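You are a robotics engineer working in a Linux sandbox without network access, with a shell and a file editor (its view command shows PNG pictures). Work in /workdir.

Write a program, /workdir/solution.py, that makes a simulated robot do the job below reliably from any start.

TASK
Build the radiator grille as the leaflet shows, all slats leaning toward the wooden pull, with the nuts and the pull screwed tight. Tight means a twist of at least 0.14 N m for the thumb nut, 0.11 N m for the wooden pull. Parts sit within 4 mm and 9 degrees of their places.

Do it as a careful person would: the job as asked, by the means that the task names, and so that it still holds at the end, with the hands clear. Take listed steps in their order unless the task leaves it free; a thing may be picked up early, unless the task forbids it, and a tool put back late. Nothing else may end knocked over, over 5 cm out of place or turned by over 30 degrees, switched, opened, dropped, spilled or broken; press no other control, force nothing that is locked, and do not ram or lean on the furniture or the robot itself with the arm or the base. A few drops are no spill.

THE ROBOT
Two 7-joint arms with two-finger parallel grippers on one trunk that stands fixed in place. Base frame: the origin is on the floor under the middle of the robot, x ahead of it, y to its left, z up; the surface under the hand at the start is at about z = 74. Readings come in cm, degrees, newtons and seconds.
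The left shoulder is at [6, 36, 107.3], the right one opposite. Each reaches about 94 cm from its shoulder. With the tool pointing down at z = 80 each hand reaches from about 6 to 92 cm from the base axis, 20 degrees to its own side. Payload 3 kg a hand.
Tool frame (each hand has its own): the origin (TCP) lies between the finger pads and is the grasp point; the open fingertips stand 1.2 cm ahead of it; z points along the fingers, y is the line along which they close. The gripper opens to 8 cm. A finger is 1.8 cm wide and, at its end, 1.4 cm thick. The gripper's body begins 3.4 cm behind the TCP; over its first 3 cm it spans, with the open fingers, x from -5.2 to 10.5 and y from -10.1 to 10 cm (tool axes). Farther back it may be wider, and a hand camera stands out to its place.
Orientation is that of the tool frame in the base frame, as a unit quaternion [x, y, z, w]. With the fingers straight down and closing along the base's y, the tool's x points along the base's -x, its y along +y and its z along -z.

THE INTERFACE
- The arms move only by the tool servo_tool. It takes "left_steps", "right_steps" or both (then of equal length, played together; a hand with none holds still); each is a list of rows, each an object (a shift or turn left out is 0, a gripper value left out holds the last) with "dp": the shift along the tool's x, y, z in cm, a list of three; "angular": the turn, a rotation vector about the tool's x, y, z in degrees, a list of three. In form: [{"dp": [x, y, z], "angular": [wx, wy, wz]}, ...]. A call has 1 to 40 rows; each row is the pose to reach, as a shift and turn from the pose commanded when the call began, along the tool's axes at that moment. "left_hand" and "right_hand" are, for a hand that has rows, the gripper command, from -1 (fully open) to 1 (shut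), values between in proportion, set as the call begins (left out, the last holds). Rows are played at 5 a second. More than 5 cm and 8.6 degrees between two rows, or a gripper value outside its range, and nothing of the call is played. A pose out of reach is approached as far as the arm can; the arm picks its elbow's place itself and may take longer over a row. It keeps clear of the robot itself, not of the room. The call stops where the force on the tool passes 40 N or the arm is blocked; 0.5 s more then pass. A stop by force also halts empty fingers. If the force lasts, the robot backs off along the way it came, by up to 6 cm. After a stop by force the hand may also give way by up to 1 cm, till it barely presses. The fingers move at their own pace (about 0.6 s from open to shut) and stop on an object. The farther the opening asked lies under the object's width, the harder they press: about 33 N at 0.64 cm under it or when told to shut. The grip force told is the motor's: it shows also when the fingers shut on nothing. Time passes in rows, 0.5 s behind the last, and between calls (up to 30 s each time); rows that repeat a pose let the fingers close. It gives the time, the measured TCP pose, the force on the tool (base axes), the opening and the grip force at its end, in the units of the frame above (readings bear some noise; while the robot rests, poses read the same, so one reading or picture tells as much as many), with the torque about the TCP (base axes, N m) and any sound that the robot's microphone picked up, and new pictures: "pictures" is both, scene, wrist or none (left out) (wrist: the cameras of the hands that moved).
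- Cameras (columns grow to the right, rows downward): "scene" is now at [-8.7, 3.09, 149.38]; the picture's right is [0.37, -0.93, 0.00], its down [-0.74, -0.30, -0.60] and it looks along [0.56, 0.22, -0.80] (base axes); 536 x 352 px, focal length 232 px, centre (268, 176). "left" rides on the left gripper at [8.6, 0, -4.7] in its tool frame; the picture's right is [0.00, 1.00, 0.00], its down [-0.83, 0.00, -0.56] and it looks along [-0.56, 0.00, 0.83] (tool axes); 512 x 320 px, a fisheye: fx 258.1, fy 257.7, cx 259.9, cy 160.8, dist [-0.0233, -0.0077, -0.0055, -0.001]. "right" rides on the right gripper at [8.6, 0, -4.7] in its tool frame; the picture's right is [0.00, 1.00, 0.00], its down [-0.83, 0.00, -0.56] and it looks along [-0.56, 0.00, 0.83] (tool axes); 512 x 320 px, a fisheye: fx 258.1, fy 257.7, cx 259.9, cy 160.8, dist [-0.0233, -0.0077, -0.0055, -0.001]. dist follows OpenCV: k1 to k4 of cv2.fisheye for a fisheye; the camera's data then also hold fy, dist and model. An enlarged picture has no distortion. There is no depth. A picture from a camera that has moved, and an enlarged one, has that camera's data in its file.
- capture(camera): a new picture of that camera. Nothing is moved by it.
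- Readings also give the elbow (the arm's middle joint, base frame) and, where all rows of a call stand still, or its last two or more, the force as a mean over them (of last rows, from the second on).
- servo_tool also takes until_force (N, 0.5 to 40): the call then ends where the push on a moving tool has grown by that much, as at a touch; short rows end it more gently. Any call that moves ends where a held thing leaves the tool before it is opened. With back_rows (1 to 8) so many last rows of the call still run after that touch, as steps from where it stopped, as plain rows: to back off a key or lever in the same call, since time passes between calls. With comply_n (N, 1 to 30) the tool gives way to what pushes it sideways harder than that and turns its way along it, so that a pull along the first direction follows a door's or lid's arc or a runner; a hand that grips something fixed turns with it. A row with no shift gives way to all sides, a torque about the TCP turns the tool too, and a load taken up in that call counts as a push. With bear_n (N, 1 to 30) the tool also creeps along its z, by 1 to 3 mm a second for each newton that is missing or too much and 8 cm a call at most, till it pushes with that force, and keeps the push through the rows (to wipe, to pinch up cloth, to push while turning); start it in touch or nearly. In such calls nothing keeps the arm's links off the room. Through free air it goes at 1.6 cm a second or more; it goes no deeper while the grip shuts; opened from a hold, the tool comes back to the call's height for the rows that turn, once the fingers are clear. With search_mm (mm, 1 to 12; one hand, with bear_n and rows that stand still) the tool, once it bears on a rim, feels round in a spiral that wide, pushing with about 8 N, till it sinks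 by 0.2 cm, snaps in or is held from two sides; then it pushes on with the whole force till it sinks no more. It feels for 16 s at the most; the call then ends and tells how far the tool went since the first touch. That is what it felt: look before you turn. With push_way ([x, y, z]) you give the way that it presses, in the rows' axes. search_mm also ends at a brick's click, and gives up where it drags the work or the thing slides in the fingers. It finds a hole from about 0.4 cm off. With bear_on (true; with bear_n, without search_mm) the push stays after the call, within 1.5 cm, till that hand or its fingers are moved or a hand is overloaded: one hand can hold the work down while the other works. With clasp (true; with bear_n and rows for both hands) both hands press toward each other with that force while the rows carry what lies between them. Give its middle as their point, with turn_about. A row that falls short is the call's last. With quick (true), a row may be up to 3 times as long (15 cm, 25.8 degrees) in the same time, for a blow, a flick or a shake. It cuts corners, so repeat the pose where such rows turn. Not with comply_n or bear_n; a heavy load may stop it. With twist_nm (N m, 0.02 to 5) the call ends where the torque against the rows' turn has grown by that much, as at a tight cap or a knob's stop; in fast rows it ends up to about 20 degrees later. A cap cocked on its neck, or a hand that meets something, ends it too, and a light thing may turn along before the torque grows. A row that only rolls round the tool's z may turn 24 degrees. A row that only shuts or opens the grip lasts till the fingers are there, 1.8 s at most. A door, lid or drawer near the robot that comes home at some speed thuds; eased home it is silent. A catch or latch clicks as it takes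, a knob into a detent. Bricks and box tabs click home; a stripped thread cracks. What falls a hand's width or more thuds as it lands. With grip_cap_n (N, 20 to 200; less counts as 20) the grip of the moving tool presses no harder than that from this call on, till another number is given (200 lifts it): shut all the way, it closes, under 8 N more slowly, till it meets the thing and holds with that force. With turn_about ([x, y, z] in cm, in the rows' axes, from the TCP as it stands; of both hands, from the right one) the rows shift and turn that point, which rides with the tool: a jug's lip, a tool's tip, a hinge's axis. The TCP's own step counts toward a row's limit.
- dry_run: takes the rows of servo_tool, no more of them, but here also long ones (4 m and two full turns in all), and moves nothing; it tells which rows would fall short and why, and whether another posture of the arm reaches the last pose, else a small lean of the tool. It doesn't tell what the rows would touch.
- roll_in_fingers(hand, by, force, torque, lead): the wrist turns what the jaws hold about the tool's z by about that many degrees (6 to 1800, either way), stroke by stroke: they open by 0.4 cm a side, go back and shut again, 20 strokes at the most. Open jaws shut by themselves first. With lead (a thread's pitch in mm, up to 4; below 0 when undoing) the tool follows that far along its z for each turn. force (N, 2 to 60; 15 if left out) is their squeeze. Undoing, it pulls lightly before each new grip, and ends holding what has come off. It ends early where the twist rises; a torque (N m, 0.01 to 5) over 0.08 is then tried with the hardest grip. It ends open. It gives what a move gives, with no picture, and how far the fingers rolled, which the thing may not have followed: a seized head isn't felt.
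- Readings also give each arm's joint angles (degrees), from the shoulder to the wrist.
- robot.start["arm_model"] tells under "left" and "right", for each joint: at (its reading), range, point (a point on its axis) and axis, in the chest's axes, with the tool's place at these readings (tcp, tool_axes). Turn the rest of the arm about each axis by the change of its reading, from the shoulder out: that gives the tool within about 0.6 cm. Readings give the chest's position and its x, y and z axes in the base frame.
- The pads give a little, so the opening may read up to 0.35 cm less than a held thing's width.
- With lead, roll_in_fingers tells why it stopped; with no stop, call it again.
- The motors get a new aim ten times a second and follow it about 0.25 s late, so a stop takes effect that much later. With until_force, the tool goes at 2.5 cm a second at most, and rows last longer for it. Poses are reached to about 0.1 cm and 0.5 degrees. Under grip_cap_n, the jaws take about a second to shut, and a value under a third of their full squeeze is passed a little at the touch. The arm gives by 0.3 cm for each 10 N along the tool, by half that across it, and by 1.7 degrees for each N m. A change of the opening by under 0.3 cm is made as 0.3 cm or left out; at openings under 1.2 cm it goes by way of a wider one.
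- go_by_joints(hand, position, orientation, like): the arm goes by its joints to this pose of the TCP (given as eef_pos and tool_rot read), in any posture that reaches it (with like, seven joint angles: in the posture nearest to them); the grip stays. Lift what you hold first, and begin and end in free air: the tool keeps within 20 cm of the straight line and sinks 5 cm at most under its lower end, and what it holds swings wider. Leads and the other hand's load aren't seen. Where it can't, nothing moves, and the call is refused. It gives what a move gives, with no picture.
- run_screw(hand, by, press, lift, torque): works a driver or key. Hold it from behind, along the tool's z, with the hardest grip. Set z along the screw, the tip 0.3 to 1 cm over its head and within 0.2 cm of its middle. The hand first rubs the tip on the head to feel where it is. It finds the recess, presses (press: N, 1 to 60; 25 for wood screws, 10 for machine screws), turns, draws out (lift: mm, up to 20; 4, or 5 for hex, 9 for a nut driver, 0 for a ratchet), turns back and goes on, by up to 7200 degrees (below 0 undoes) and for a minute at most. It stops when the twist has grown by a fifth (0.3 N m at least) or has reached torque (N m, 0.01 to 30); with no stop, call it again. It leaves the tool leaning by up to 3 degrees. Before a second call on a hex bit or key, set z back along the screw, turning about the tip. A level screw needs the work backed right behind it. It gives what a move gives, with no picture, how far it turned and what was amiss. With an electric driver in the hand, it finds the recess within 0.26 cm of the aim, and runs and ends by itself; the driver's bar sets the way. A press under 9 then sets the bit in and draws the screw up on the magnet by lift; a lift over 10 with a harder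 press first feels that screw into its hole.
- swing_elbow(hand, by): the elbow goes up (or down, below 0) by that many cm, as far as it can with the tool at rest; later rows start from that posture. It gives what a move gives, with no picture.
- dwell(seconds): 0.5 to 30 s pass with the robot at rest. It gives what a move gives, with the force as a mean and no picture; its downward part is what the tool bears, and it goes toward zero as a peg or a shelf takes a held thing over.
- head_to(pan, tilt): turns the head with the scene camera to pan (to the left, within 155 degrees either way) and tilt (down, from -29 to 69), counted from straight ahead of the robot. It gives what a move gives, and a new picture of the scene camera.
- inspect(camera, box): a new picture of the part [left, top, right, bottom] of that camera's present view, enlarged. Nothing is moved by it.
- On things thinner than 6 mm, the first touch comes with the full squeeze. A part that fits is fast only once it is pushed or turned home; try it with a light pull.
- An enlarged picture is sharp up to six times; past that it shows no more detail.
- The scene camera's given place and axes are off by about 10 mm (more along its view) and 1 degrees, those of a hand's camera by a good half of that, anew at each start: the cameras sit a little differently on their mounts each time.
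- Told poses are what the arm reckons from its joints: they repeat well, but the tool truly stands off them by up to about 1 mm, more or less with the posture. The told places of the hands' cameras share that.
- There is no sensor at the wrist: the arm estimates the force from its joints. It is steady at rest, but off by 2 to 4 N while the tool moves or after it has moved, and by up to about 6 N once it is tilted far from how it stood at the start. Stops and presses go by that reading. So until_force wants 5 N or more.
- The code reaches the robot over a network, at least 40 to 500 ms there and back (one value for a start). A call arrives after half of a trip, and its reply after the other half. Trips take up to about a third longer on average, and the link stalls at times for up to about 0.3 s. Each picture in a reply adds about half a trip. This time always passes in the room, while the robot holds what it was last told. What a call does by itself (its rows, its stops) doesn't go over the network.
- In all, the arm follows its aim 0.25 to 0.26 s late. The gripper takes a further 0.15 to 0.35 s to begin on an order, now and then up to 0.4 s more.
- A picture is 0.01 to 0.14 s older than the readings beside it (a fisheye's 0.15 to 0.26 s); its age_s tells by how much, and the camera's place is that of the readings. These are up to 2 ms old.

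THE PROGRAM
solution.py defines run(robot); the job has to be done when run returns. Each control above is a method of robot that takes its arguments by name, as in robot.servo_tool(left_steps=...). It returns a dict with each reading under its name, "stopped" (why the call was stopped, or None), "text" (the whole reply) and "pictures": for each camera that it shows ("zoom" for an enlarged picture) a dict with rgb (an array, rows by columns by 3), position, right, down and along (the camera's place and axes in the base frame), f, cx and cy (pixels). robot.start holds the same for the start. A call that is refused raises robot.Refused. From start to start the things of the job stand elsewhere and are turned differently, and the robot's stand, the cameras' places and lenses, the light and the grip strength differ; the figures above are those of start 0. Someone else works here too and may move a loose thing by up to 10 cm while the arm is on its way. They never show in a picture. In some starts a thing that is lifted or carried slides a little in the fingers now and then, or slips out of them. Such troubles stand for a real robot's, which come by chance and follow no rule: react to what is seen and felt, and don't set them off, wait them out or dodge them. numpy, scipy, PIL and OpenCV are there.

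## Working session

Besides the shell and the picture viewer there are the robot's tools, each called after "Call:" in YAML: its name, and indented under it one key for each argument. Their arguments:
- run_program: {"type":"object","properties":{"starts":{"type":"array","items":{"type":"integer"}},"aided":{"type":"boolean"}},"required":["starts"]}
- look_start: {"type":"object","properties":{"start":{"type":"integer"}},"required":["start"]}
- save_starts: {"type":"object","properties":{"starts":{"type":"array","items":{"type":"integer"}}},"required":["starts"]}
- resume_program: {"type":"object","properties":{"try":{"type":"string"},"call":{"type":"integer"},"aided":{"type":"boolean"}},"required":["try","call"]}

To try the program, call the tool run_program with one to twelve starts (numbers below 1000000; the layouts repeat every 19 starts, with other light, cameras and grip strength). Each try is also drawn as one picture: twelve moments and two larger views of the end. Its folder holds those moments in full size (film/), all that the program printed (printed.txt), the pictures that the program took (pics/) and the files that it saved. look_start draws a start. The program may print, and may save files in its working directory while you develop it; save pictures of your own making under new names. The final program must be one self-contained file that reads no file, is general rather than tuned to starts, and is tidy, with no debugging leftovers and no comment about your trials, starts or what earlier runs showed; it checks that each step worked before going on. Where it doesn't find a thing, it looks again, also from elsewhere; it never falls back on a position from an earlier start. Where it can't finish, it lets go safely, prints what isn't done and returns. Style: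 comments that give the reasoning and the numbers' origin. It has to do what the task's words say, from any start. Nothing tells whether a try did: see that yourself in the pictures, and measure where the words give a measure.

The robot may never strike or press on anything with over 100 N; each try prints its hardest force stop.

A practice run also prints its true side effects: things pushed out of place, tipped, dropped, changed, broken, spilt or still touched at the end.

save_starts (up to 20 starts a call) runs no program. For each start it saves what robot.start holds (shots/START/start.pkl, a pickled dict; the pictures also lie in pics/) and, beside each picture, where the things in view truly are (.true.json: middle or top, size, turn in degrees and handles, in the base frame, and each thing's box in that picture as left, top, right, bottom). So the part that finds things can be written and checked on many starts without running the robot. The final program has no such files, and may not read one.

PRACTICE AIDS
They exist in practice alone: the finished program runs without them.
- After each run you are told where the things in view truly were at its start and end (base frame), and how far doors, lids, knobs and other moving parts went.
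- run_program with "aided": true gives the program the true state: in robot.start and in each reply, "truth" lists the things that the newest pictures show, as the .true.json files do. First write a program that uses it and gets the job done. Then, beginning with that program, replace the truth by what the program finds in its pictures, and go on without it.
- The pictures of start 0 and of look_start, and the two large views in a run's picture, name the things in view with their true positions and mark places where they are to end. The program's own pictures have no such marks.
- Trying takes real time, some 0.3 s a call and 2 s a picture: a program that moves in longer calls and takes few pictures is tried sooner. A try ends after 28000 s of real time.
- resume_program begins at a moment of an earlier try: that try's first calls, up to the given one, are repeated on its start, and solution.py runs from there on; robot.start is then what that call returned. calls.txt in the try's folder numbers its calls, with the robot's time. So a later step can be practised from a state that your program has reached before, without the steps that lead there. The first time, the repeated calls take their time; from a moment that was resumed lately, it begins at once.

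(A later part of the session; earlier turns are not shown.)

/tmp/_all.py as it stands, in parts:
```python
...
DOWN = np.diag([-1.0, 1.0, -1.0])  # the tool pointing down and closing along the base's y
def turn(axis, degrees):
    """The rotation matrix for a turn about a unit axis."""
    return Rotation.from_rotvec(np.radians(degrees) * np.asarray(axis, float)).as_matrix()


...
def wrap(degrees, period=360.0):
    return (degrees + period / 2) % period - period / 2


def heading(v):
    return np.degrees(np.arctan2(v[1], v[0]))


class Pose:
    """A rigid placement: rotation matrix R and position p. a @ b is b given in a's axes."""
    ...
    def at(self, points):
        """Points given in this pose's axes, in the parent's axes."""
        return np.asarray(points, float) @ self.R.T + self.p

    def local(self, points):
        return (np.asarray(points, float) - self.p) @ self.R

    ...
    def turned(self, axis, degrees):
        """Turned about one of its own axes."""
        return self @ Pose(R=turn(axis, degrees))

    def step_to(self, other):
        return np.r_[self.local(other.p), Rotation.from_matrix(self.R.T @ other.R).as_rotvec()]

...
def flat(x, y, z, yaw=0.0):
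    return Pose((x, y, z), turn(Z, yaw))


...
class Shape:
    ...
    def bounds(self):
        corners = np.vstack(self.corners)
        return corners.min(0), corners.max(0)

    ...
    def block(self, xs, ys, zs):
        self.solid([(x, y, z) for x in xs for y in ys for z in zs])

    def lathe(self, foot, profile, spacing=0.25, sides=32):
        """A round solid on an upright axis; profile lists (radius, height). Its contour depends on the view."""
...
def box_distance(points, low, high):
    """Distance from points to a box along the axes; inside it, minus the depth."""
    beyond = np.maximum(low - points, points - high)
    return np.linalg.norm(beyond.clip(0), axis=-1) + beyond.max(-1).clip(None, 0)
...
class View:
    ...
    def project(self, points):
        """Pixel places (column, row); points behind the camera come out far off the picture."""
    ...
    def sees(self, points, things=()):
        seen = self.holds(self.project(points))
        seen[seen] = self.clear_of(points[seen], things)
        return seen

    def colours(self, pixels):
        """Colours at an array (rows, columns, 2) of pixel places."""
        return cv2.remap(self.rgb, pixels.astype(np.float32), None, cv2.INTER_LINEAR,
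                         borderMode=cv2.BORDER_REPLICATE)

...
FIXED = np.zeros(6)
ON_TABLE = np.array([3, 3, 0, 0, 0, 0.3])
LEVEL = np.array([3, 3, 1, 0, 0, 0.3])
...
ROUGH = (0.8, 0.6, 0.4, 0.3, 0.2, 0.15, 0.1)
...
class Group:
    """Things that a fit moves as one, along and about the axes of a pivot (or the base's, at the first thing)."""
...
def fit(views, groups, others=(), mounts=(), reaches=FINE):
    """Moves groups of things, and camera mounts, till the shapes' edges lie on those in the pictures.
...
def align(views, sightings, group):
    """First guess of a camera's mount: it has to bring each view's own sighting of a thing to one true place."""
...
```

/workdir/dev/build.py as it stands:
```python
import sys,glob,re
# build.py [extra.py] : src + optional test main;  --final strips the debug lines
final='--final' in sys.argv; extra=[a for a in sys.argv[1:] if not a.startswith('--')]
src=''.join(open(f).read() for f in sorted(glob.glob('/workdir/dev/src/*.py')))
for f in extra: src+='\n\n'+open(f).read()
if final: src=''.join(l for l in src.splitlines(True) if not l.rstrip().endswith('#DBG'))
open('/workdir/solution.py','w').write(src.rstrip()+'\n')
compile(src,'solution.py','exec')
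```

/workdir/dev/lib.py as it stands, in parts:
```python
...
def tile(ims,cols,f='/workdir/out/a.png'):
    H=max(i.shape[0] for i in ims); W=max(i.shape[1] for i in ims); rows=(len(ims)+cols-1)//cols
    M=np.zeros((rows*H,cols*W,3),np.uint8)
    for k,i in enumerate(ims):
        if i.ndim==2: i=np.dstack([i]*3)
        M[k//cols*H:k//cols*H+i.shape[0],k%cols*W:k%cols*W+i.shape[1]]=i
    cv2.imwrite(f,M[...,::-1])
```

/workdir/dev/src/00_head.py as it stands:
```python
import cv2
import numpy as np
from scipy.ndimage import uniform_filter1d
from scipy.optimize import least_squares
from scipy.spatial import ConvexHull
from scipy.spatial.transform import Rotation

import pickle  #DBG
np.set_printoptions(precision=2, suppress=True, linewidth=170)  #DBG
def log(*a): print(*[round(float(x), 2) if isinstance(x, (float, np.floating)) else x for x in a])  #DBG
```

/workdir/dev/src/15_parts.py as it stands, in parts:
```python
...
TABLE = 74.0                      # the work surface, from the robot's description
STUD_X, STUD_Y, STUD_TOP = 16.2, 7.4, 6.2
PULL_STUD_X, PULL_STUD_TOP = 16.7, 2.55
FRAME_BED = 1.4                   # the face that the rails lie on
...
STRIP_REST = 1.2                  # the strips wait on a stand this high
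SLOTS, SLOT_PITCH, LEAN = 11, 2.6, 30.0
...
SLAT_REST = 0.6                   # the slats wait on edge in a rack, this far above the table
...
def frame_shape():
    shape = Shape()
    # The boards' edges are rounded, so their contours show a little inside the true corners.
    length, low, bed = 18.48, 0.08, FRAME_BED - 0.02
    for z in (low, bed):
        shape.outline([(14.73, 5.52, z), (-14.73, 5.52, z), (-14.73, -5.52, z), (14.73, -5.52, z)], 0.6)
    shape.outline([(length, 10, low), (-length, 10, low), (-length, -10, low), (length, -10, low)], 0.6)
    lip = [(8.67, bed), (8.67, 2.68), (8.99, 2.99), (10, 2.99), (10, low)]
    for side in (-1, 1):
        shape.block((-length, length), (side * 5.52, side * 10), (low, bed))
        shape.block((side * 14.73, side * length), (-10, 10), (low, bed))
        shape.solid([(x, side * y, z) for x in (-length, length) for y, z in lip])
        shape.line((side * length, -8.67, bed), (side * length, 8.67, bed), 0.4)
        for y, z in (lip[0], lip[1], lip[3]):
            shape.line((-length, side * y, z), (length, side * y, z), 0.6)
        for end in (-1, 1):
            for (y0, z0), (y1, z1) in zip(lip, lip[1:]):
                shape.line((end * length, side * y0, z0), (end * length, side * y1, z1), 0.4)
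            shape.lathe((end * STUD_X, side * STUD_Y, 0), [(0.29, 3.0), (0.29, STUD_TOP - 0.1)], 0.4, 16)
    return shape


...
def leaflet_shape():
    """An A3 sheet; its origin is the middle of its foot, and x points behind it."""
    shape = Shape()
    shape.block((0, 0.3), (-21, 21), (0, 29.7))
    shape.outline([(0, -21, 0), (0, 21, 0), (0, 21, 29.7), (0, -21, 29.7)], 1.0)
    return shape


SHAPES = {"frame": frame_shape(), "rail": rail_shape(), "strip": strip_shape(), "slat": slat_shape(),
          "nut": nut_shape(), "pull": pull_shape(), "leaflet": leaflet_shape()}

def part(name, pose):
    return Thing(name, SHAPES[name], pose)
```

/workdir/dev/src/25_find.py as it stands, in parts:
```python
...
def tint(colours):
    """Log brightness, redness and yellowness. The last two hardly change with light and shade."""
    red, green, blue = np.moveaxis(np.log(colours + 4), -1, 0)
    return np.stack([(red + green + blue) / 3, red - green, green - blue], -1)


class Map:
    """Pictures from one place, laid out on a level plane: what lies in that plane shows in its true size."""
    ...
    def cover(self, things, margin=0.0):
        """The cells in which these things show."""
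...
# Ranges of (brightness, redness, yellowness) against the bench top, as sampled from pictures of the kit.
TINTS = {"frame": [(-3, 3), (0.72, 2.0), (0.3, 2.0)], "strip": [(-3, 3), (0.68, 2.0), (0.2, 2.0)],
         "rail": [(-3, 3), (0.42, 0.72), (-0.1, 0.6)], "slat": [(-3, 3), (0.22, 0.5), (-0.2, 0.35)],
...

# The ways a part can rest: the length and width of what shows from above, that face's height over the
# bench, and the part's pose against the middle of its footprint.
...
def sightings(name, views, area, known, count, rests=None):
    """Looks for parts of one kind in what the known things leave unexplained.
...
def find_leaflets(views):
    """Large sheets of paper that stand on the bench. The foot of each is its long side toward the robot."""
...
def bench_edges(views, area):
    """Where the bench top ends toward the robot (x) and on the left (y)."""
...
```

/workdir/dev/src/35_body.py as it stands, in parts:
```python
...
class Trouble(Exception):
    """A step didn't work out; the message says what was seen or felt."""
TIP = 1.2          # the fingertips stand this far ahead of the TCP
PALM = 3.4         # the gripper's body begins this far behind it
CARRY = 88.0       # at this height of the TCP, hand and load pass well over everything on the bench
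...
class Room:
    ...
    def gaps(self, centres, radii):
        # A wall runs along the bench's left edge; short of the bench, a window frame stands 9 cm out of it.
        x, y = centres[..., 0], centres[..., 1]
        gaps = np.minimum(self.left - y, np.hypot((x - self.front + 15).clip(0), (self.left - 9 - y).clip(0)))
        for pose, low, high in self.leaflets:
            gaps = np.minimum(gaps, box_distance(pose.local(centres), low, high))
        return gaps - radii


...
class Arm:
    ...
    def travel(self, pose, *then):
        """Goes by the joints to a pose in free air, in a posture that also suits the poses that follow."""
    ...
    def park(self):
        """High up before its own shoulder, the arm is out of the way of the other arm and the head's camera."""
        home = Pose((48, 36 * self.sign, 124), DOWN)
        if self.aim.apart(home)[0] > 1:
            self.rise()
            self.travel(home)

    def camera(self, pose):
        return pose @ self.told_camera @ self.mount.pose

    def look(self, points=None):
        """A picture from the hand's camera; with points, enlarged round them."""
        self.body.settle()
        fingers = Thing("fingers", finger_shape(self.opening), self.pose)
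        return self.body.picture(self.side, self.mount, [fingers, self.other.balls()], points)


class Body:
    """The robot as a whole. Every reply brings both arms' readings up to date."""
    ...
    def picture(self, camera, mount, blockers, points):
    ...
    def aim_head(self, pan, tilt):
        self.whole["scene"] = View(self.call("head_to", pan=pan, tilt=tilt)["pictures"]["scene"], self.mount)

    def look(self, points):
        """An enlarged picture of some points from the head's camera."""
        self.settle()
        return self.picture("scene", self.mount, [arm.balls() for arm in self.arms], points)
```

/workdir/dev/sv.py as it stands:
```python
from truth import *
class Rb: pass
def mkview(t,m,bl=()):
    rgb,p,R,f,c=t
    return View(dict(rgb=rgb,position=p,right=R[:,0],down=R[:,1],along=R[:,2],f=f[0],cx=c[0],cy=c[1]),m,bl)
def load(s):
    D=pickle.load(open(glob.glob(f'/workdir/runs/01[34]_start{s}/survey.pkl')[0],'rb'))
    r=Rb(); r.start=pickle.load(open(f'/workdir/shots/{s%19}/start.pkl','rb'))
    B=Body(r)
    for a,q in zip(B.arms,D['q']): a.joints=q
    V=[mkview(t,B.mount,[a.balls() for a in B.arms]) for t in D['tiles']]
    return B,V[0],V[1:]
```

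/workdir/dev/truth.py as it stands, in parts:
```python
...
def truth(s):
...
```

```bash
cd /workdir/dev; cat cal1.py; echo -----; cat cal3.py | head -40; python3 - <<'E'
import pickle,numpy as np
np.set_printoptions(precision=2,suppress=True)
D=pickle.load(open('/workdir/runs/009_start3/cal.pkl','rb'))
print(type(D), len(D))
E
cat /workdir/runs/009_start3/printed.txt | head -40
```

```text
import sys; sys.path.insert(0,'/workdir/dev')
from lib import *
import lib
def frame_shape(L=18.5,W=10,T=1.2,H=2.8,lipv=8.7,ch=0.3,wu=14.7,wv=5.4,su=16.25,sv=7.4,sr=0.3,stop=6.2):
    s=Shape()
    for z in (0,T): s.outline([(wu,wv,z),(-wu,wv,z),(-wu,-wv,z),(wu,-wv,z)])
    s.outline([(L,W,0),(-L,W,0),(-L,-W,0),(L,-W,0)])
    for a in (-1,1):
        s.block((-L,L),(a*wv,a*W),(0,T)); s.block((a*wu,a*L),(-W,W),(0,T))
        prof=[(lipv,T),(lipv,H-ch),(lipv+ch,H),(W,H),(W,0)]
        s.solid([(u,a*v,z) for u in (-L,L) for v,z in prof])
        for v,z in (prof[0],prof[1],prof[3]): s.line((-L,a*v,z),(L,a*v,z))
        s.line((a*L,-8.7,T),(a*L,8.7,T))
        for b in (-1,1):
            for (v0,z0),(v1,z1) in zip(prof,prof[1:]): s.line((b*L,a*v0,z0),(b*L,a*v1,z1),0.3)
            s.lathe((b*su,a*sv,0),[(sr,3.0),(sr,stop-0.1)],0.4)
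    return s
def coarse(view,thing,rng=2.0):
    e=Edges(view,thing,[]); px,n,sl=e.in_picture()
    best=None; R=int(rng*view.pixels_per_cm(thing.pose.p))
    img=cv2.GaussianBlur(np.log(view.rgb+15),(0,0),1.2)
    gx,gy=cv2.Sobel(img,-1,1,0)/8,cv2.Sobel(img,-1,0,1)/8
    sc=np.zeros((2*R+1,2*R+1))
    maps=[np.pad(cv2.dilate(np.minimum(np.linalg.norm(gx*np.cos(a)+gy*np.sin(a),axis=2),0.12),np.ones((3,3))),R) for a in np.arange(8)*np.pi/8]
    for u,nn in zip(px.round().astype(int),n):
        k=int(round(np.arctan2(nn[1],nn[0])/np.pi*8))%8
        sc+=maps[k][u[1]:u[1]+2*R+1,u[0]:u[0]+2*R+1]
    j,i=np.unravel_index(sc.argmax(),sc.shape); return np.array([i-R,j-R])
if __name__=='__main__':
    D=pickle.load(open('/workdir/runs/009_start3/cal.pkl','rb'))
    for kind in ('raw','zoom'):
      for pc in (0.5,):
        lib.PIXEL_CENTRE=pc
        for side in ('left','right'):
            m=Mount(0.6,0.6); fr=Thing('frame',frame_shape(),flat(55.3,12.2,74,-91))
            V=[View(d[kind],m) for d in D['data'] if d['side']==side]
            sh=coarse(V[0],fr); print(sh)
            m.pose=m.pose.stepped(np.r_[-sh/V[0].pixels_per_cm(fr.pose.p),0,0,0,0])
            fit(V[:1],{fr:np.array([.1,.1,.1,0,0,.01])},mounts=[m],reaches=(0.6,.4,.3,.2))
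            q=fit(V,{fr:LEVEL},mounts=[m],reaches=(0.6,.5,.4,.3,.2,.15,.1,.1))
            print(kind,side,q,fr.pose.p,fr.pose.yaw,'mount',m.pose.p,np.degrees(Pose().step_to(m.pose)[3:]))
            for v in V:
                t=Thing('f',fr.shape,fr.pose); q=fit([v],{t:LEVEL},reaches=(.2,.15,.1,.1))
                print('   ',np.round(q,2),t.pose.p-fr.pose.p,round(t.pose.yaw-fr.pose.yaw,2))
            if side=='left' and kind=='zoom': tile([overlay(v,[fr],1.5,rot=True) for v in V[1:3]],2)
            pickle.dump((m.pose.p,m.pose.R,fr.pose.p,fr.pose.R),open(f'/workdir/out/mount3_{side}_{kind}.pkl','wb'))
-----
from shapefit import *
import glob
D=pickle.load(open('/workdir/runs/009_start3/cal.pkl','rb'))
lib.PIXEL_CENTRE=0
def cmp(raw,zoom):
    m=Mount(1,1); a,b=View(raw,m),View(zoom,m)
    h,w=b.rgb.shape[:2]; uu=np.stack(np.meshgrid(np.arange(w),np.arange(h)),-1)+0.5
    P=b.pose.at(np.dstack([(uu-b.centre)/b.focal,np.ones((h,w))])*25)
    A=cv2.remap(a.rgb,a.project(P).astype(np.float32),None,cv2.INTER_CUBIC).mean(2)[70:430,40:470].copy(); B=cv2.GaussianBlur(b.rgb.mean(2),(0,0),1.2)[70:430,40:470].copy()
    M=np.eye(2,3,dtype=np.float32); _,M=cv2.findTransformECC(B,A,M,cv2.MOTION_AFFINE,(3,100,1e-6),None,3)
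    return (M@[215,180,1]-[215,180])*a.focal[0]/b.focal[0], M[0,0],M[1,1]
for d in D['data'][:4]+D['data'][11:14]: print(cmp(d['raw'],d['zoom']))
lib.PIXEL_CENTRE=0.5
def frame_shape(L=18.47,W=10,T=1.3,H=2.9,lipv=8.68,ch=0.3,wu=14.73,wv=5.52,su=16.22,sv=7.4,sr=0.29,stop=6.3,tr=0.2,pu=16.6,ptop=2.3,B=0):
    s=Shape()
    for z in (B,T): s.outline([(wu,wv,z),(-wu,wv,z),(-wu,-wv,z),(wu,-wv,z)])
    s.outline([(L,W,B),(-L,W,B),(-L,-W,B),(L,-W,B)])
    s.lathe((pu,0,0),[(sr,T+0.2),(sr,ptop-0.1)],0.23); s.circle((pu,0,ptop),tr,10)
    for a in (-1,1):
        s.block((-L,L),(a*wv,a*W),(B,T)); s.block((a*wu,a*L),(-W,W),(B,T))
        prof=[(lipv,T),(lipv,H-ch),(lipv+ch,H),(W,H),(W,B)]
        s.solid([(u,a*v,z) for u in (-L,L) for v,z in prof])
        for v,z in (prof[0],prof[1],prof[3]): s.line((-L,a*v,z),(L,a*v,z),0.51)
        s.line((a*L,-8.7,T),(a*L,8.7,T))
        for b in (-1,1):
            for (v0,z0),(v1,z1) in zip(prof,prof[1:]): s.line((b*L,a*v0,z0),(b*L,a*v1,z1),0.3)
            s.lathe((b*su,a*sv,0),[(sr,3.0),(sr,stop-0.1)],0.41); s.circle((b*su,a*sv,stop),tr,10)
    return s
mL,fp=mount3('left'); mR,fpR=mount3('right')
fs=sorted(glob.glob('/workdir/runs/007_start3/pics/*zoom.png')); V7=[View(loadpic(f),mR) for f in fs]
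fs=sorted(glob.glob('/workdir/runs/005_start3/pics/*zoom.png')); V5=[View(loadpic(f),mR if k<3 else mL) for k,f in enumerate(fs)]
fs=sorted(glob.glob('/workdir/runs/006_start3/pics/*zoom.png')); V6=[View(loadpic(f),mR if k<2 else mL) for k,f in enumerate(fs)]
if __name__=='__main__':
    items=[(V7[3:6],fpR.shifted(-0.15*Z)),(V7[6:7],fpR.shifted(-0.15*Z))]
    for d in D['data'][:10]+D['data'][11:]:
        m,f=mount3(d['side']); items.append(([View(d['zoom'],m)],f))
    import inspect
    P={k:v.default for k,v in inspect.signature(frame_shape).parameters.items()}
    P,poses=shapefit(frame_shape,P,['T','H','lipv','ch','wu','wv','su','sv','sr','L','stop','tr','pu','ptop'],items)
    t=Thing('f',frame_shape(**P),poses[0]); R=t.pose.R
<class 'dict'> 3
left [52.5 12.2 93.6] err [ 0.01 -0.05 -0.04] [0.11 0.   0.11] [15.9, 6.9, 11.3, 131.9, -2.3, 41.4, 28.9] [16.89, 31.19, 137.71] 3.5 then None
left [55.1 24.2 88.3] err [-0.04  0.03  0.03] [-0.11  0.11 -0.11] [7.7, 10.8, 5.6, 136.5, -1.7, 32.8, 14.6] [19.81, 33.31, 136.79] 5.3 then None
left [55.1  0.2 88.3] err [ 0.04 -0.04  0.01] [0.23 0.11 0.  ] [25.6, 25.1, 10.9, 114.2, -7.2, 41.4, 41.0] [24.01, 25.6, 132.49] 7.7 then None
left [55.3 16.8 97.2] err [-0.03 -0.01 -0.04] [-0.08  0.08 -0.16] [2.2, 4.3, 19.2, 129.2, -1.8, 46.7, -67.6] [15.99, 32.88, 138.2] 11.4 then None
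left [53.3 14.2 93.6] err [-0.02 -0.05  0.01] [ 0.11 -0.04  0.23] [6.8, 6.8, 18.0, 132.3, -3.3, 41.3, -17.6] [17.1, 32.1, 137.8] 13.7 then None
left [53.9  9.7 93.6] err [ 0.02 -0.08  0.03] [-0.06  0.1   0.1 ] [18.0, 10.4, 10.9, 126.9, -2.6, 43.0, 90.7] [18.5, 30.31, 136.89] 17.6 then None
left [58.5 14.1 95.4] err [-2.19 -1.88 -0.84] [ -0.09  -0.15 -70.86] [96.0, 98.6, -104.1, 117.9, 91.3, 106.5, 118.6] [10.71, 3.8, 104.6] 22.1 then None
left [52.5  2.9 91.2] err [3.82 9.29 3.4 ] [-13.6  -36.12 135.37] [96.7, 96.0, -102.8, 118.0, 89.5, 104.1, 118.6] [10.29, 3.7, 105.8] 24.2 then None
left [52.5 20.1 91.9] err [ 3.64 -8.01  2.57] [ 10.64  29.53 136.63] [96.9, 98.7, -103.8, 118.5, 91.0, 105.6, 118.8] [10.21, 3.69, 104.52] 25.5 then None
left [58.8 12.2 95.5] err [-1.86 10.51 -0.94] [ 10.45  29.47 136.51] [84.0, 72.1, -95.0, 128.6, 95.8, 104.2, 100.5] [17.31, 7.23, 117.7] 27.4 then None
stopped stopped in row 11 (left hand): the force on the tool passed its limit at 44 N (the readings are from after the stop) (hand on the other arm); the commanded pose is now the measured one
right [51.2 -1.5 95.3] err [0. 0. 0.] [0. 0. 0.] [19.7, 10.9, 17.2, 124.8, -0.2, 41.1, 36.7] [18.1, -29.09, 136.78] 32.1 then None
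right [55.1  0.2 88.3] err [ 0.01 -0.32 -0.06] [-1.49  0.34  0.  ] [23.4, 25.7, 13.5, 113.5, -10.0, 43.0, 43.1] [24.41, -25.9, 132.3] 34.0 then None
right [55.3  3.5 95.4] err [-0.04 -0.88 -1.62] [ -1.79   0.   -18.96] [14.4, 24.9, 26.1, 107.5, -15.1, 52.3, -22.9] [24.49, -27.51, 132.9] 37.1 then None
right [53.3  5.2 93.6] err [ 1.97 -2.59  0.17] [-1.81  0.75 26.03] [14.4, 24.9, 26.1, 107.5, -15.1, 52.3, -23.0] [24.49, -27.51, 132.9] 38.4 then None
right [57.8  2.8 93.6] err [ 2.63 -0.43  0.09] [-1.84  0.73 26.1 ] [1.5, 36.3, 40.7, 96.4, -28.3, 59.4, -123.9] [29.6, -30.0, 129.1] 42.3 then None
right [55.3 -4.8 91.6] err [ 6.21 -0.72  0.36] [-1.76  1.07 25.93] [-10.5, 32.0, 39.1, 107.0, -1.5, 49.1, -90.3] [28.79, -34.91, 130.71] 45.0 then None
right [52.5 -0.7 91.9] err [ 4.61 -2.44  0.27] [-1.89  0.8  25.75] [1.9, 24.0, 27.6, 114.0, 17.4, 46.2, -10.3] [25.39, -31.51, 133.2] 48.5 then None
[67.21, 29.75, 79.12] [0.921, -0.321, 0.011, 0.221]
[67.21, 29.74, 79.12] [0.921, -0.321, 0.011, 0.221]
[67.21, 29.74, 79.12] [0.921, -0.321, 0.011, 0.221]
[50.   11.03 90.  ] [67.21, 29.75, 79.12] [0.921, -0.321, 0.011, 0.221] 59.8
[50.   11.06 90.  ] [67.09, 29.73, 79.1] [0.921, -0.321, 0.011, 0.221] 60.6
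[50.   11.09 90.  ] [67.09, 29.73, 79.1] [0.921, -0.321, 0.011, 0.221] 61.5
[50.   11.06 90.  ] [67.09, 29.73, 79.1] [0.921, -0.321, 0.011, 0.221] 62.3
[50.   11.03 90.  ] [67.09, 29.73, 79.1] [0.921, -0.321, 0.011, 0.221] 63.1
[50.   11.13 90.  ] [67.1, 29.65, 79.23] [0.921, -0.321, 0.011, 0.221] 64.0
left hand would fall short: row 4, 5, 6, 7, 8, 9, 10, 11, 12, 13, 14 (row 4: joint 7 at its end (1 is at the shoulder); short by 0.1 cm and 10.0 degrees; another posture of the arm reaches the last pose)
clock: 65.6
left_eef_pos: [67.06, 29.63, 79.26]
left_tool_rot: [0.963, -0.154, -0.026, 0.219]
left_contact_force: [-0.9, 1.3, 2.4]
left_moment: [-0.12, -0.21, -0.04]
left_grip_width: 7.4
left_gripper_force: 0.1
left_joint angles: [53.7, 71.9, -68.9, 100.5, 88.6, 88.4, 118.7]
left_elbow: [30.5, 15.6, 114.3]
left hand out of reach, approached as far as the arm can: row 4 (row 4: joint 7 at its end (1 is at the shoulder); short by 0.1 cm and 10.0 degrees)
right_eef_pos: [65.52, -36.74, 104.31]
right_tool_rot: [-0.224, 0.974, -0.014, -0.008]
```

```bash
cd /workdir/dev; cat > /tmp/v.py <<'E'
import sys; sys.path.insert(0,'/workdir/dev')
from lib import *
D=pickle.load(open('/workdir/runs/009_start3/cal.pkl','rb'))
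print(D.keys()); print([(d['side'],d['zoom']['rgb'].shape,d['raw']['rgb'].shape) for d in D['data']][:3])
fs=sorted(glob.glob('/workdir/runs/00[56]_start3/pics/*.png')); print([f[-28:] for f in fs])
ims=[cv2.imread(f)[::-1,::-1,::-1] for f in fs if 'zoom' in f]
ims=[cv2.resize((255*(i/255.)**0.6).astype(np.uint8),None,fx=0.6,fy=0.6,interpolation=cv2.INTER_AREA) for i in ims]
tile(ims,5)
E
python3 /tmp/v.py
```

```text
dict_keys(['start', 'data', 'scene'])
[('left', (512, 512, 3), (320, 512, 3)), ('left', (512, 512, 3), (320, 512, 3)), ('left', (512, 512, 3), (320, 512, 3))]
['005_start3/pics/000_left.png', '05_start3/pics/000_right.png', '05_start3/pics/000_scene.png', '05_start3/pics/003_right.png', '005_start3/pics/005_zoom.png', '005_start3/pics/008_zoom.png', '005_start3/pics/010_zoom.png', '005_start3/pics/014_zoom.png', '005_start3/pics/016_zoom.png', '005_start3/pics/019_zoom.png', '005_start3/pics/021_zoom.png', '006_start3/pics/000_left.png', '06_start3/pics/000_right.png', '06_start3/pics/000_scene.png', '006_start3/pics/003_zoom.png', '006_start3/pics/006_zoom.png', '006_start3/pics/010_zoom.png', '006_start3/pics/012_zoom.png', '006_start3/pics/014_zoom.png', '006_start3/pics/017_zoom.png']
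```

View /workdir/out/a.png

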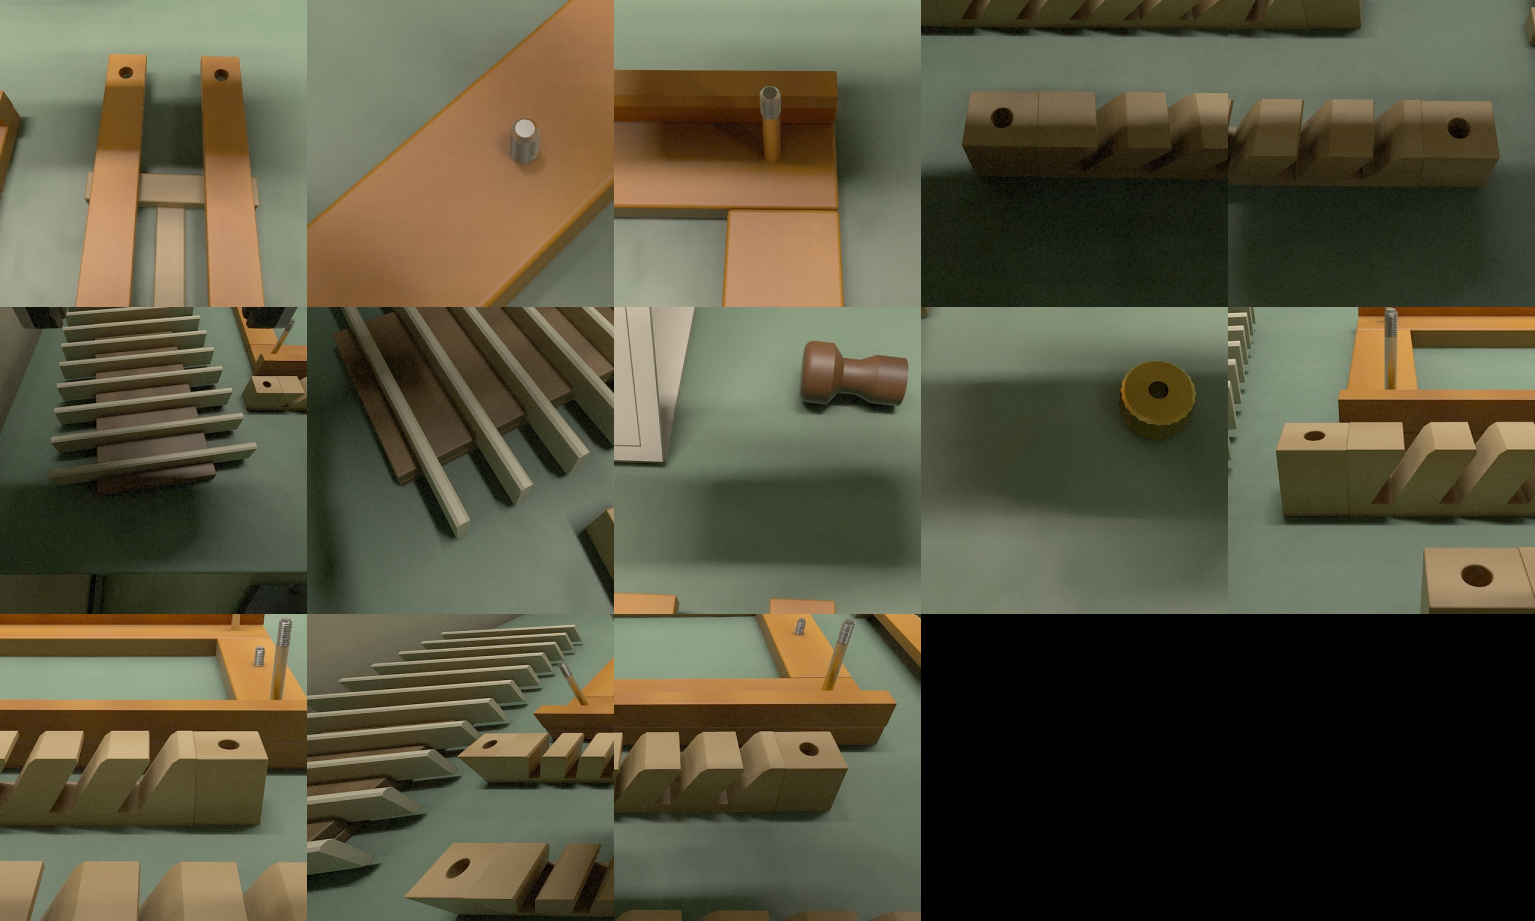

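```bash
cd /workdir/dev; python3 - <<'E'
import re
p='src/25_find.py'; s=open(p).read()
old=s[s.index('TINTS = {'):s.index('# The ways a part can rest')]
new='''TINTS = {"frame": [(-3, 3), (0.6, 2.0), (0.3, 2.0)], "strip": [(-3, 3), (0.54, 2.0), (0.25, 2.0)],
         "rail": [(-3, 3), (0.3, 0.6), (0.0, 0.55)], "slat": [(-3, 3), (0.15, 0.42), (-0.2, 0.25)],
         "nut": [(-3, 3), (0.3, 0.75), (0.45, 2.0)], "pull": [(-3, 0.1), (0.36, 1.5), (-0.2, 0.45)],
         "leaflet": [(0, 3), (0.22, 0.5), (-0.4, 0.03)]}

'''
s=s.replace(old,new); open(p,'w').write(s)
p='src/15_parts.py'; s=open(p).read()
s=s.replace('''            shape.lathe((end * STUD_X, side * STUD_Y, 0), [(0.29, 3.0), (0.29, STUD_TOP - 0.1)], 0.4, 16)
''','''            shape.lathe((end * STUD_X, side * STUD_Y, 0), [(0.29, 3.0), (0.29, STUD_TOP - 0.1)], 0.4, 16)
    shape.lathe((PULL_STUD_X, 0, 0), [(0.29, FRAME_BED + 0.1), (0.29, PULL_STUD_TOP - 0.1)], 0.3, 16)
''')
s=s.replace('''SHAPES = {"frame"''','''def holder_shape(half_length, half_width, height):
    shape = Shape()
    shape.block((-half_length, half_length), (-half_width, half_width), (0, height))
    return shape


SHAPES = {"frame"''')
s=s.replace('''"leaflet": leaflet_shape()}''','''"leaflet": leaflet_shape(),
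          "stand": holder_shape(10.8, 4.3, STRIP_REST), "rack": holder_shape(5.3, 16.8, SLAT_REST)}''')
open(p,'w').write(s)
p='src/35_body.py'; s=open(p).read()
s=s.replace('''        # A wall runs along the bench's left edge; short of the bench, a window frame stands 9 cm out of it.
        x, y = centres[..., 0], centres[..., 1]
        gaps = np.minimum(self.left - y, np.hypot((x - self.front + 15).clip(0), (self.left - 9 - y).clip(0)))''','''        # A wall runs along the bench's left edge; short of the bench, a window frame stands 8 cm out of it.
        x, y = centres[..., 0], centres[..., 1]
        gaps = np.minimum(self.left - y, np.hypot((x - self.front + 20).clip(0), (self.left - 8 - y).clip(0)))''')
open(p,'w').write(s)
E
cat > src/40_bench.py <<'E'


# ----------------------------------------------------------------------------------------------
# What lies where
# ----------------------------------------------------------------------------------------------

AREA = ((18, -40), (92, 78))   # the part of the bench that is searched: about what the arms can reach
KIT = {"strip": 2, "rail": 2, "slat": SLOTS, "pull": 1, "nut": 4}
SURE = 0.45                    # true sightings score above this, false ones below
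CLUTTER_TOP = 3.5              # the other things on the bench (tea boxes, card) are no higher


def around(point, reach):
    return point[:2] - reach, point[:2] + reach


def corners_of(things, margin=0.0):
    """The corners of the things' bounding boxes."""
    boxes = [(thing.pose, thing.shape.bounds[0] - margin, thing.shape.bounds[1] + margin) for thing in things]
    return np.vstack([pose.at(list(product(*zip(low, high)))) for pose, low, high in boxes])


def hand_boxes(opening):
    """Boxes round fingertips, fingers, body and camera in the tool's axes, drawn out backward along the way in."""
    boxes = [((-5.2, -10.1, -30), (3.2, 10.1, -PALM)), ((6.5, -2, -30), (10.5, 2, -PALM))]
    for front, thickness in ((TIP, 1.45), (0.2, 1.7), (-0.9, 2.3)):
        boxes += [((-0.9, opening / 2, -30), (0.9, opening / 2 + thickness, front)),
                  ((-0.9, -opening / 2 - thickness, -30), (0.9, -opening / 2, front))]
    return np.array(boxes)


class Bench:
    def __init__(self, body):
        self.body = body
        self.frame = None
        self.loose, self.fitted = [], []      # the parts that wait, and those in the grille
        self.leaflets, self.holders = [], []
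        self.clutter = np.zeros((0, 3))       # points on whatever else stands on the bench

    @property
    def things(self):
        return [self.frame, *self.fitted, *self.loose, *self.leaflets, *self.holders]

    def others(self, *these):
        return [thing for thing in self.things if thing not in these]

    def waiting(self, name):
        return [thing for thing in self.loose if thing.name == name]

    def overview(self):
        """The bench from the head, in four enlarged parts, with both arms out of the way."""
        for arm in self.body.arms:
            arm.park()
        return [self.body.look(list(product(xs, ys, (TABLE, TABLE + 3))))
                for xs in ((16, 56), (52, 94)) for ys in ((-40, 21), (17, 80))]

    def get_bearings(self):
        """Finds the frame and the room, and learns on the frame how the three cameras truly sit."""
        body = self.body
        for arm in body.right, body.left:
            arm.park()
        body.aim_head(14, 50)
        views = self.overview()
        self.frame = self.sight_frame(views, AREA)
        self.map_room(views)
        self.calibrate(body.left)
        self.calibrate(body.right)
        views = self.overview()
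        align(views[:1], [self.sight_frame(views, AREA).pose], Group([self.frame], FIXED + 1e-6))
        share, = fit(views, [Group([self.frame], FIXED)], mounts=[body.mount], reaches=ROUGH)
        log("scene share", share, body.mount.pose.p, np.degrees(Pose().step_to(body.mount.pose)[3:]))  #DBG
        if share < 0.7:
            raise Trouble("the head's camera and the hands' don't agree on the frame")
        self.map_room(views)
        self.take_stock(views)

    def sight_frame(self, views, area):
        """The frame as these views show it, turned the same way round as it was last seen."""
        found = sightings("frame", views, area, [], 1)
        if not found or found[0].sureness < SURE:
            raise Trouble("the frame isn't to be seen")
        frame, = found
        if self.frame is not None and abs(wrap(frame.pose.yaw - self.frame.pose.yaw)) > 90:
            frame.pose = frame.pose.turned(Z, 180)
        return frame

    def map_room(self, views):
        views, room = [self.body.whole["scene"], *views], self.body.room
        room.front, room.left = bench_edges(views, ((10, -40), (92, 90)))
        self.leaflets = find_leaflets(views)
        room.leaflets = [(leaflet.pose, *leaflet.shape.bounds) for leaflet in self.leaflets]
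        log("room", room.front, room.left, [(l.pose.p[:2], round(l.pose.yaw)) for l in self.leaflets])  #DBG

    def calibrate(self, arm):
        """Only with the right mount do views from different sides put the frame in one place."""
        frame, views, poses = self.frame, [], []
        frame.pose = flat(*frame.pose.p[:2], TABLE, frame.pose.yaw)
        outward = heading(frame.pose.p - arm.chain.points[0])
        for swing, pitch, along in ((0, 20, 0), (-55, 10, 4), (-25, 0, -5), (25, 25, 5), (60, 10, -4)):
            target = frame.pose.at((along, 0, FRAME_BED))
            arm.travel(arm.viewpoint(target, 27, outward + swing, pitch))
            views.append(arm.look(corners_of([frame], 2)))
            poses.append(self.sight_frame(views[-1:], around(frame.pose.p, 40)).pose)
        align(views, poses, Group([frame], ON_TABLE + 1e-6))
        share, = fit(views, [Group([frame], ON_TABLE)], mounts=[arm.mount], reaches=ROUGH)
        log(arm.side, "share", share, "mount", arm.mount.pose.p, np.degrees(Pose().step_to(arm.mount.pose)[3:]), "frame", frame.pose.p, frame.pose.yaw)  #DBG
        for view in views:  #DBG
            probe = part("frame", frame.pose)  #DBG
            log("    ", fit([view], [Group([probe], LEVEL)]), probe.pose.p - frame.pose.p, probe.pose.yaw - frame.pose.yaw)  #DBG
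        if share < 0.7:
            raise Trouble(f"the {arm.side} camera's views of the frame don't agree")
        # The pull's stud is grey; at the other end the same spot shows red wood.
        spots = [frame.pose.at([(end * PULL_STUD_X, 0, FRAME_BED + z) for z in (0.2, 0.4, 0.6)]) for end in (1, -1)]
        redness = [np.median([tint(view.colours(view.project(spot)[None]))[..., 1] for view in views
                              if view.sees(spot).all()]) for spot in spots]
        log("stud redness", redness)  #DBG
        if redness[0] > redness[1]:
            frame.pose = frame.pose.turned(Z, 180)
        arm.park()

    def take_stock(self, views):
        """Finds the parts that are still to be fitted. Each kind found explains away a part of the picture."""
        self.loose = []
        for name, count in KIT.items():
            wanted = count - sum(thing.name == name for thing in self.fitted)
            found = [thing for thing in sightings(name, views, AREA, self.things, wanted) if thing.sureness > SURE]
            self.loose += found
            log(name, [(t.pose.p[:2].round(1).tolist(), round(t.pose.yaw), round(t.sureness, 2)) for t in found])  #DBG
            holder = {"strip": "stand", "slat": "rack"}.get(name)
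            if holder and len(found) > 1 and all(known.name != holder for known in self.holders):
                middle = np.mean([thing.pose.p for thing in found], 0)
                self.holders.append(part(holder, flat(*middle[:2], TABLE, found[0].pose.yaw)))
        plan = Map(views, TABLE, AREA)
        strange = plan.seen & ~plan.bare & ~plan.cover(self.things, 1.5)
        strange = cv2.morphologyEx(strange.astype(np.uint8), cv2.MORPH_OPEN, np.ones((7, 7))) > 0
        points = plan.points[::3, ::3][strange[::3, ::3]]
        self.clutter = points[points[:, 0] > self.body.room.front + 1] + CLUTTER_TOP * Z

    def clearance(self, pose, opening, ignore=()):
        """The least distance from the hand at a pose, and on its way in along its z, to anything on the bench."""
        points = [self.clutter, *(thing.pose.at(thing.shape.points) for thing in self.others(*ignore))]
        points = pose.local(np.vstack(points))
        points = points[np.abs(points[:, :2]).max(1) < 14]
        boxes = hand_boxes(opening)
        gaps = [box_distance(points, low, high).min(initial=3) for low, high in boxes]
        outline = pose.at([corner for low, high in boxes for corner in product(*zip(low, high))])
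        return min(*gaps, outline[:, 2].min() - TABLE, self.body.room.gaps(outline, 0).min())
E
sed -i 's/^import cv2$/from itertools import product\n\nimport cv2/' src/00_head.py
python3 - <<'E'
p='/workdir/dev/src/35_body.py'; s=open(p).read()
s=s.replace('''    def camera(self, pose):
        return pose @ self.told_camera @ self.mount.pose
''','''    def viewpoint(self, target, distance, yaw, pitch):
        """A pose from which the camera looks at a point, as near the wished yaw and pitch as the arm reaches."""
        camera = self.told_camera @ self.mount.pose
        choices = []
        for more_yaw, more_pitch in product((0, -20, 20, -45, 45), (0, -15, 15)):
            R = turn(Z, yaw + more_yaw) @ turn(Y, pitch + more_pitch) @ DOWN
            pose = Pose(target - R @ camera.at((0, 0, distance)), R)
            pose.p[2] = max(pose.p[2], CARRY)
            choices.append((self.plan([pose])[1] + (abs(more_yaw) + abs(more_pitch)) / 15, pose))
            if choices[-1][0] < 1.5:
                break
        return min(choices, key=lambda choice: choice[0])[1]
''')
open(p,'w').write(s)
E
cat > t4.py <<'E'
def run(robot):
    import time
    t=time.process_time()
    B=Bench(Body(robot)); B.get_bearings()
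    log('frame',B.frame.pose.p,B.frame.pose.yaw,'cpu',time.process_time()-t)
    dump(B,'state.pkl')
E
cat > src/90_debug.py <<'E'
def dump(B, name):  #DBG
    import io  #DBG
    class P(pickle.Pickler):  #DBG
        def persistent_id(self, o):  #DBG
            if o is B.body.robot: return ('robot',)  #DBG
            if isinstance(o, Shape):  #DBG
                for k, v in SHAPES.items():  #DBG
                    if v is o: return ('shape', k)  #DBG
            if isinstance(o, type) and globals().get(o.__name__) is o: return ('class', o.__name__)  #DBG
            if isinstance(o, np.ndarray) and o.ndim == 3 and o.size > 100000: return ('image', o.shape)  #DBG
    with open(name, 'wb') as f: P(f, 2).dump(B)  #DBG
def undump(f, robot):  #DBG
    class U(pickle.Unpickler):  #DBG
        def persistent_load(self, k):  #DBG
            return robot if k[0] == 'robot' else SHAPES[k[1]] if k[0] == 'shape' else globals()[k[1]] if k[0] == 'class' else np.zeros(k[1], np.float32)  #DBG
    return U(f).load()  #DBG
E
python3 build.py t4.py; python3 - <<'E'
import sys; sys.path.insert(0,'/workdir/dev')
from sv import *
import time
for s in (19,22,27):
    B,W,V=load(s); T=truth(s%19)
    f=T['frame'][0]
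    for arm in B.arms:
        outward=heading(f.p-arm.chain.points[0])
        for swing,pitch,along in ((0, 20, 0), (-55, 10, 4), (-25, 0, -5), (25, 25, 5), (60, 10, -4)):
            t=time.time(); p=arm.viewpoint(f.at((along,0,1.4)),27,outward+swing,pitch); cam=p@arm.told_camera
            print(s,arm.side,p.p,round(wrap(p.yaw-180-outward)),'cam down angle',round(np.degrees(np.arccos(-cam.R[2,2]))),'cost %.1f'%arm.plan([p])[1],'%.2fs'%(time.time()-t))
E
```

```text
19 left [53.544 25.503 94.124] 0 cam down angle 14 cost 0.0 0.01s
19 left [51.877 24.659 93.813] -55 cam down angle 24 cost 0.3 0.01s
19 left [49.09  34.416 92.943] -25 cam down angle 34 cost 0.2 0.01s
19 left [54.542 20.829 94.066] 25 cam down angle 9 cost 0.0 0.01s
19 left [51.916 26.938 93.813] 60 cam down angle 24 cost 0.5 0.01s
19 right [50.659 21.479 93.523] 0 cam down angle 29 cost 0.0 0.01s
19 right [49.771 21.636 93.893] -55 cam down angle 24 cost 0.0 0.01s
19 right [48.466 27.39  93.014] -25 cam down angle 34 cost 0.0 0.01s
19 right [52.388 17.167 93.893] 25 cam down angle 24 cost 0.0 0.01s
19 right [57.31  21.984 92.372] 60 cam down angle 39 cost 0.0 0.01s
22 left [55.088 12.25  94.182] 0 cam down angle 14 cost 0.0 0.01s
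22 left [54.626 11.619 93.86 ] -55 cam down angle 24 cost 0.0 0.01s
22 left [48.425 25.647 90.664] -25 cam down angle 49 cost 0.1 0.01s
22 left [56.637  7.135 94.129] 25 cam down angle 9 cost 0.0 0.01s
22 left [52.528 14.207 93.86 ] 60 cam down angle 24 cost 0.0 0.01s
22 right [55.074 12.06  94.236] 0 cam down angle 14 cost 0.0 0.01s
22 right [51.775  8.908 93.905] -55 cam down angle 24 cost 0.0 0.01s
22 right [49.06  15.036 93.011] -25 cam down angle 34 cost 0.0 0.01s
22 right [55.646  8.515 94.187] 25 cam down angle 9 cost 0.0 0.01s
22 right [56.189 12.769 93.905] 60 cam down angle 24 cost 0.0 0.01s
27 left [53.702 10.159 94.137] 0 cam down angle 14 cost 0.0 0.01s
27 left [53.647  9.404 93.824] -55 cam down angle 24 cost 0.0 0.01s
27 left [49.8   20.328 92.951] -25 cam down angle 34 cost 0.4 0.01s
27 left [55.449  5.005 94.08 ] 25 cam down angle 9 cost 0.0 0.01s
27 left [50.701 12.295 93.824] 60 cam down angle 24 cost 0.0 0.01s
27 right [53.681  9.972 94.137] 0 cam down angle 14 cost 0.0 0.01s
27 right [50.657  6.71  93.834] -55 cam down angle 24 cost 0.0 0.01s
27 right [47.449 12.948 92.971] -25 cam down angle 34 cost 0.0 0.01s
27 right [54.466  6.451 94.075] 25 cam down angle 9 cost 0.0 0.01s
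27 right [54.407 10.723 93.834] 60 cam down angle 24 cost 0.0 0.01s
```

Call:
run_program:
  starts: [3]

```text
start 3: the program ran to its end; ended at 58 s after 45 calls; force stops 0; side effects: none; picture: runs/015_start3/film.png
truly, at the start (base frame, cm): grille frame middle [55.3, 12.2, 77.1], turned -91.0 degrees; slotted rail middle [34.4, 10.4, 75.5], turned -91.0 degrees; cover strip middle [50.5, -12.1, 75.6], turned -2.0 degrees; slotted rail middle [42.2, 15.4, 75.5], turned -90.0 degrees; cover strip middle [50.3, -17.5, 75.6], turned -2.0 degrees; louvre slat middle [34.6, 42.7, 75.8], turned 8.0 degrees; louvre slat middle [37.5, 43.2, 75.8], turned 8.0 degrees; louvre slat middle [40.5, 43.6, 75.8], turned 8.0 degrees; louvre slat middle [43.5, 44.0, 75.8], turned 8.0 degrees; louvre slat middle [46.4, 44.4, 75.8], turned 8.0 degrees; louvre slat middle [49.4, 44.9, 75.8], turned 8.0 degrees; louvre slat middle [52.4, 45.3, 75.8], turned 8.0 degrees; louvre slat middle [55.4, 45.7, 75.8], turned 8.0 degrees; louvre slat middle [58.3, 46.2, 75.8], turned 8.0 degrees; louvre slat middle [61.3, 46.6, 75.8], turned 8.0 degrees; louvre slat middle [64.3, 47.0, 75.8], turned 8.0 degrees
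truly, at the end (base frame, cm): grille frame middle [55.3, 12.2, 77.1], turned -91.0 degrees; slotted rail middle [34.4, 10.4, 75.5], turned -91.0 degrees; cover strip middle [50.5, -12.1, 75.6], turned -2.0 degrees; slotted rail middle [42.2, 15.4, 75.5], turned -90.0 degrees; cover strip middle [50.3, -17.5, 75.6], turned -2.0 degrees; louvre slat middle [34.6, 42.7, 75.8], turned 8.0 degrees; louvre slat middle [37.5, 43.2, 75.8], turned 8.0 degrees; louvre slat middle [40.5, 43.6, 75.8], turned 8.0 degrees; louvre slat middle [43.5, 44.0, 75.8], turned 8.0 degrees; louvre slat middle [46.4, 44.4, 75.8], turned 8.0 degrees; louvre slat middle [49.4, 44.9, 75.8], turned 8.0 degrees; louvre slat middle [52.4, 45.3, 75.8], turned 8.0 degrees; louvre slat middle [55.4, 45.7, 75.8], turned 8.0 degrees; louvre slat middle [58.3, 46.2, 75.8], turned 8.0 degrees; louvre slat middle [61.3, 46.6, 75.8], turned 8.0 degrees; louvre slat middle [64.3, 47.0, 75.8], turned 8.0 degrees
el [50.16 13.12 92.98] cost 0.24 [[ 28.   4.  -1. 137.   0.  39. -23.]]
left travel [55.87 18.   94.13] cost 0.42 [[ 20.  20.  -3. 110.   8.  75.  13.]]
left travel [51.6   7.04 93.86] cost 0.38 [[ 28.  11.   2. 125.  11.  49.  57.]]
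left share 0.98 mount [ 0.19 -0.12 -0.56] [-0.28 -0.26  0.07] frame [55.39 12.28 74.  ] 89.06
     [np.float64(0.9696969696969697)] [ 0.01 -0.01 -0.02] 0.0
     [np.float64(0.9782330345710627)] [-0.    0.01  0.  ] -0.0
     [np.float64(0.9818417639429312)] [ 0.02  0.   -0.  ] 0.04
     [np.float64(0.9865591397849462)] [ 0.01 -0.   -0.  ] -0.0
     [np.float64(0.9959183673469387)] [-0.01 -0.    0.  ] 0.0
stud redness [np.float32(0.48281384), np.float32(0.2671404)]
left travel [ 48.  36. 124.] cost 0.62 [[ -9. -25.   7. 119.   3.  86.  -3.]]
right travel [55.16 12.14 94.24] cost 0.66 [[43. 47.  3. 64. -2. 89.  1.]]
right travel [51.87  8.99 93.9 ] cost 0.47 [[40. 27.  3. 99.  8. 60. 49.]]
right travel [49.14 15.12 93.01] cost 0.15 [[49. 29.  1. 98. -1. 52. 31.]]
right travel [55.74  8.59 94.19] cost 0.51 [[ 46.  45.  -2.  69.  -9.  90. -23.]]
right travel [56.27 12.85 93.9 ] cost 0.29 [[ 44.  38.   3.  82. -11.  66. -53.]]
right share 0.97 mount [ 0.11 -0.46 -0.78] [0.33 0.98 0.47] frame [55.41 12.17 74.  ] -90.89
     [np.float64(0.9911727616645649)] [-0.01  0.03 -0.01] 0.0
     [np.float64(0.9356955380577427)] [-0.    0.01 -0.01] -0.02
     [np.float64(0.9546044098573282)] [ 0.01 -0.02  0.  ] 0.03
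     [np.float64(0.9959183673469387)] [ 0.   -0.01 -0.  ] -0.01
     [np.float64(0.9973753280839895)] [-0.   -0.01  0.01] 0.0
stud redness [np.float32(0.17446375), np.float32(0.56489086)]
right travel [ 48. -36. 124.] cost 0.67 [[  3. -25.  -2. 119.  -1.  86.   1.]]
scene share 0.97 [ 0.18 -0.95  1.16] [-0.52  0.54  0.48]
room 26.25 58.25 [(array([ 74.9 , -58.92]), 0), (array([75.99,  8.45]), -3)]
strip [([50.7, -12.2], 178, np.float64(0.94)), ([50.5, -17.5], 178, np.float64(0.78))]
rail [([42.3, 15.3], -90, np.float64(0.89)), ([34.5, 10.4], -91, np.float64(0.88))]
slat [([64.2, 47.0], 98, np.float64(0.59)), ([61.2, 46.5], 98, np.float64(0.5)), ([52.4, 45.3], 98, np.float64(0.49)), ([55.4, 45.7], 98, np.float64(0.49)), ([49.5, 44.9], 98, np.float64(0.49)), ([37.6, 43.2], 98, np.float64(0.46))]
pull [([78.2, -23.1], 84, np.float64(0.7))]
nut [([44.9, -30.3], 0, np.float64(0.84)), ([68.6, 13.4], 0, np.float64(0.81)), ([56.1, -27.1], -3, np.float64(0.8)), ([46.8, -24.6], -1, np.float64(0.73))]
frame [55.41 12.17 74.  ] -90.89 cpu 17.11
```

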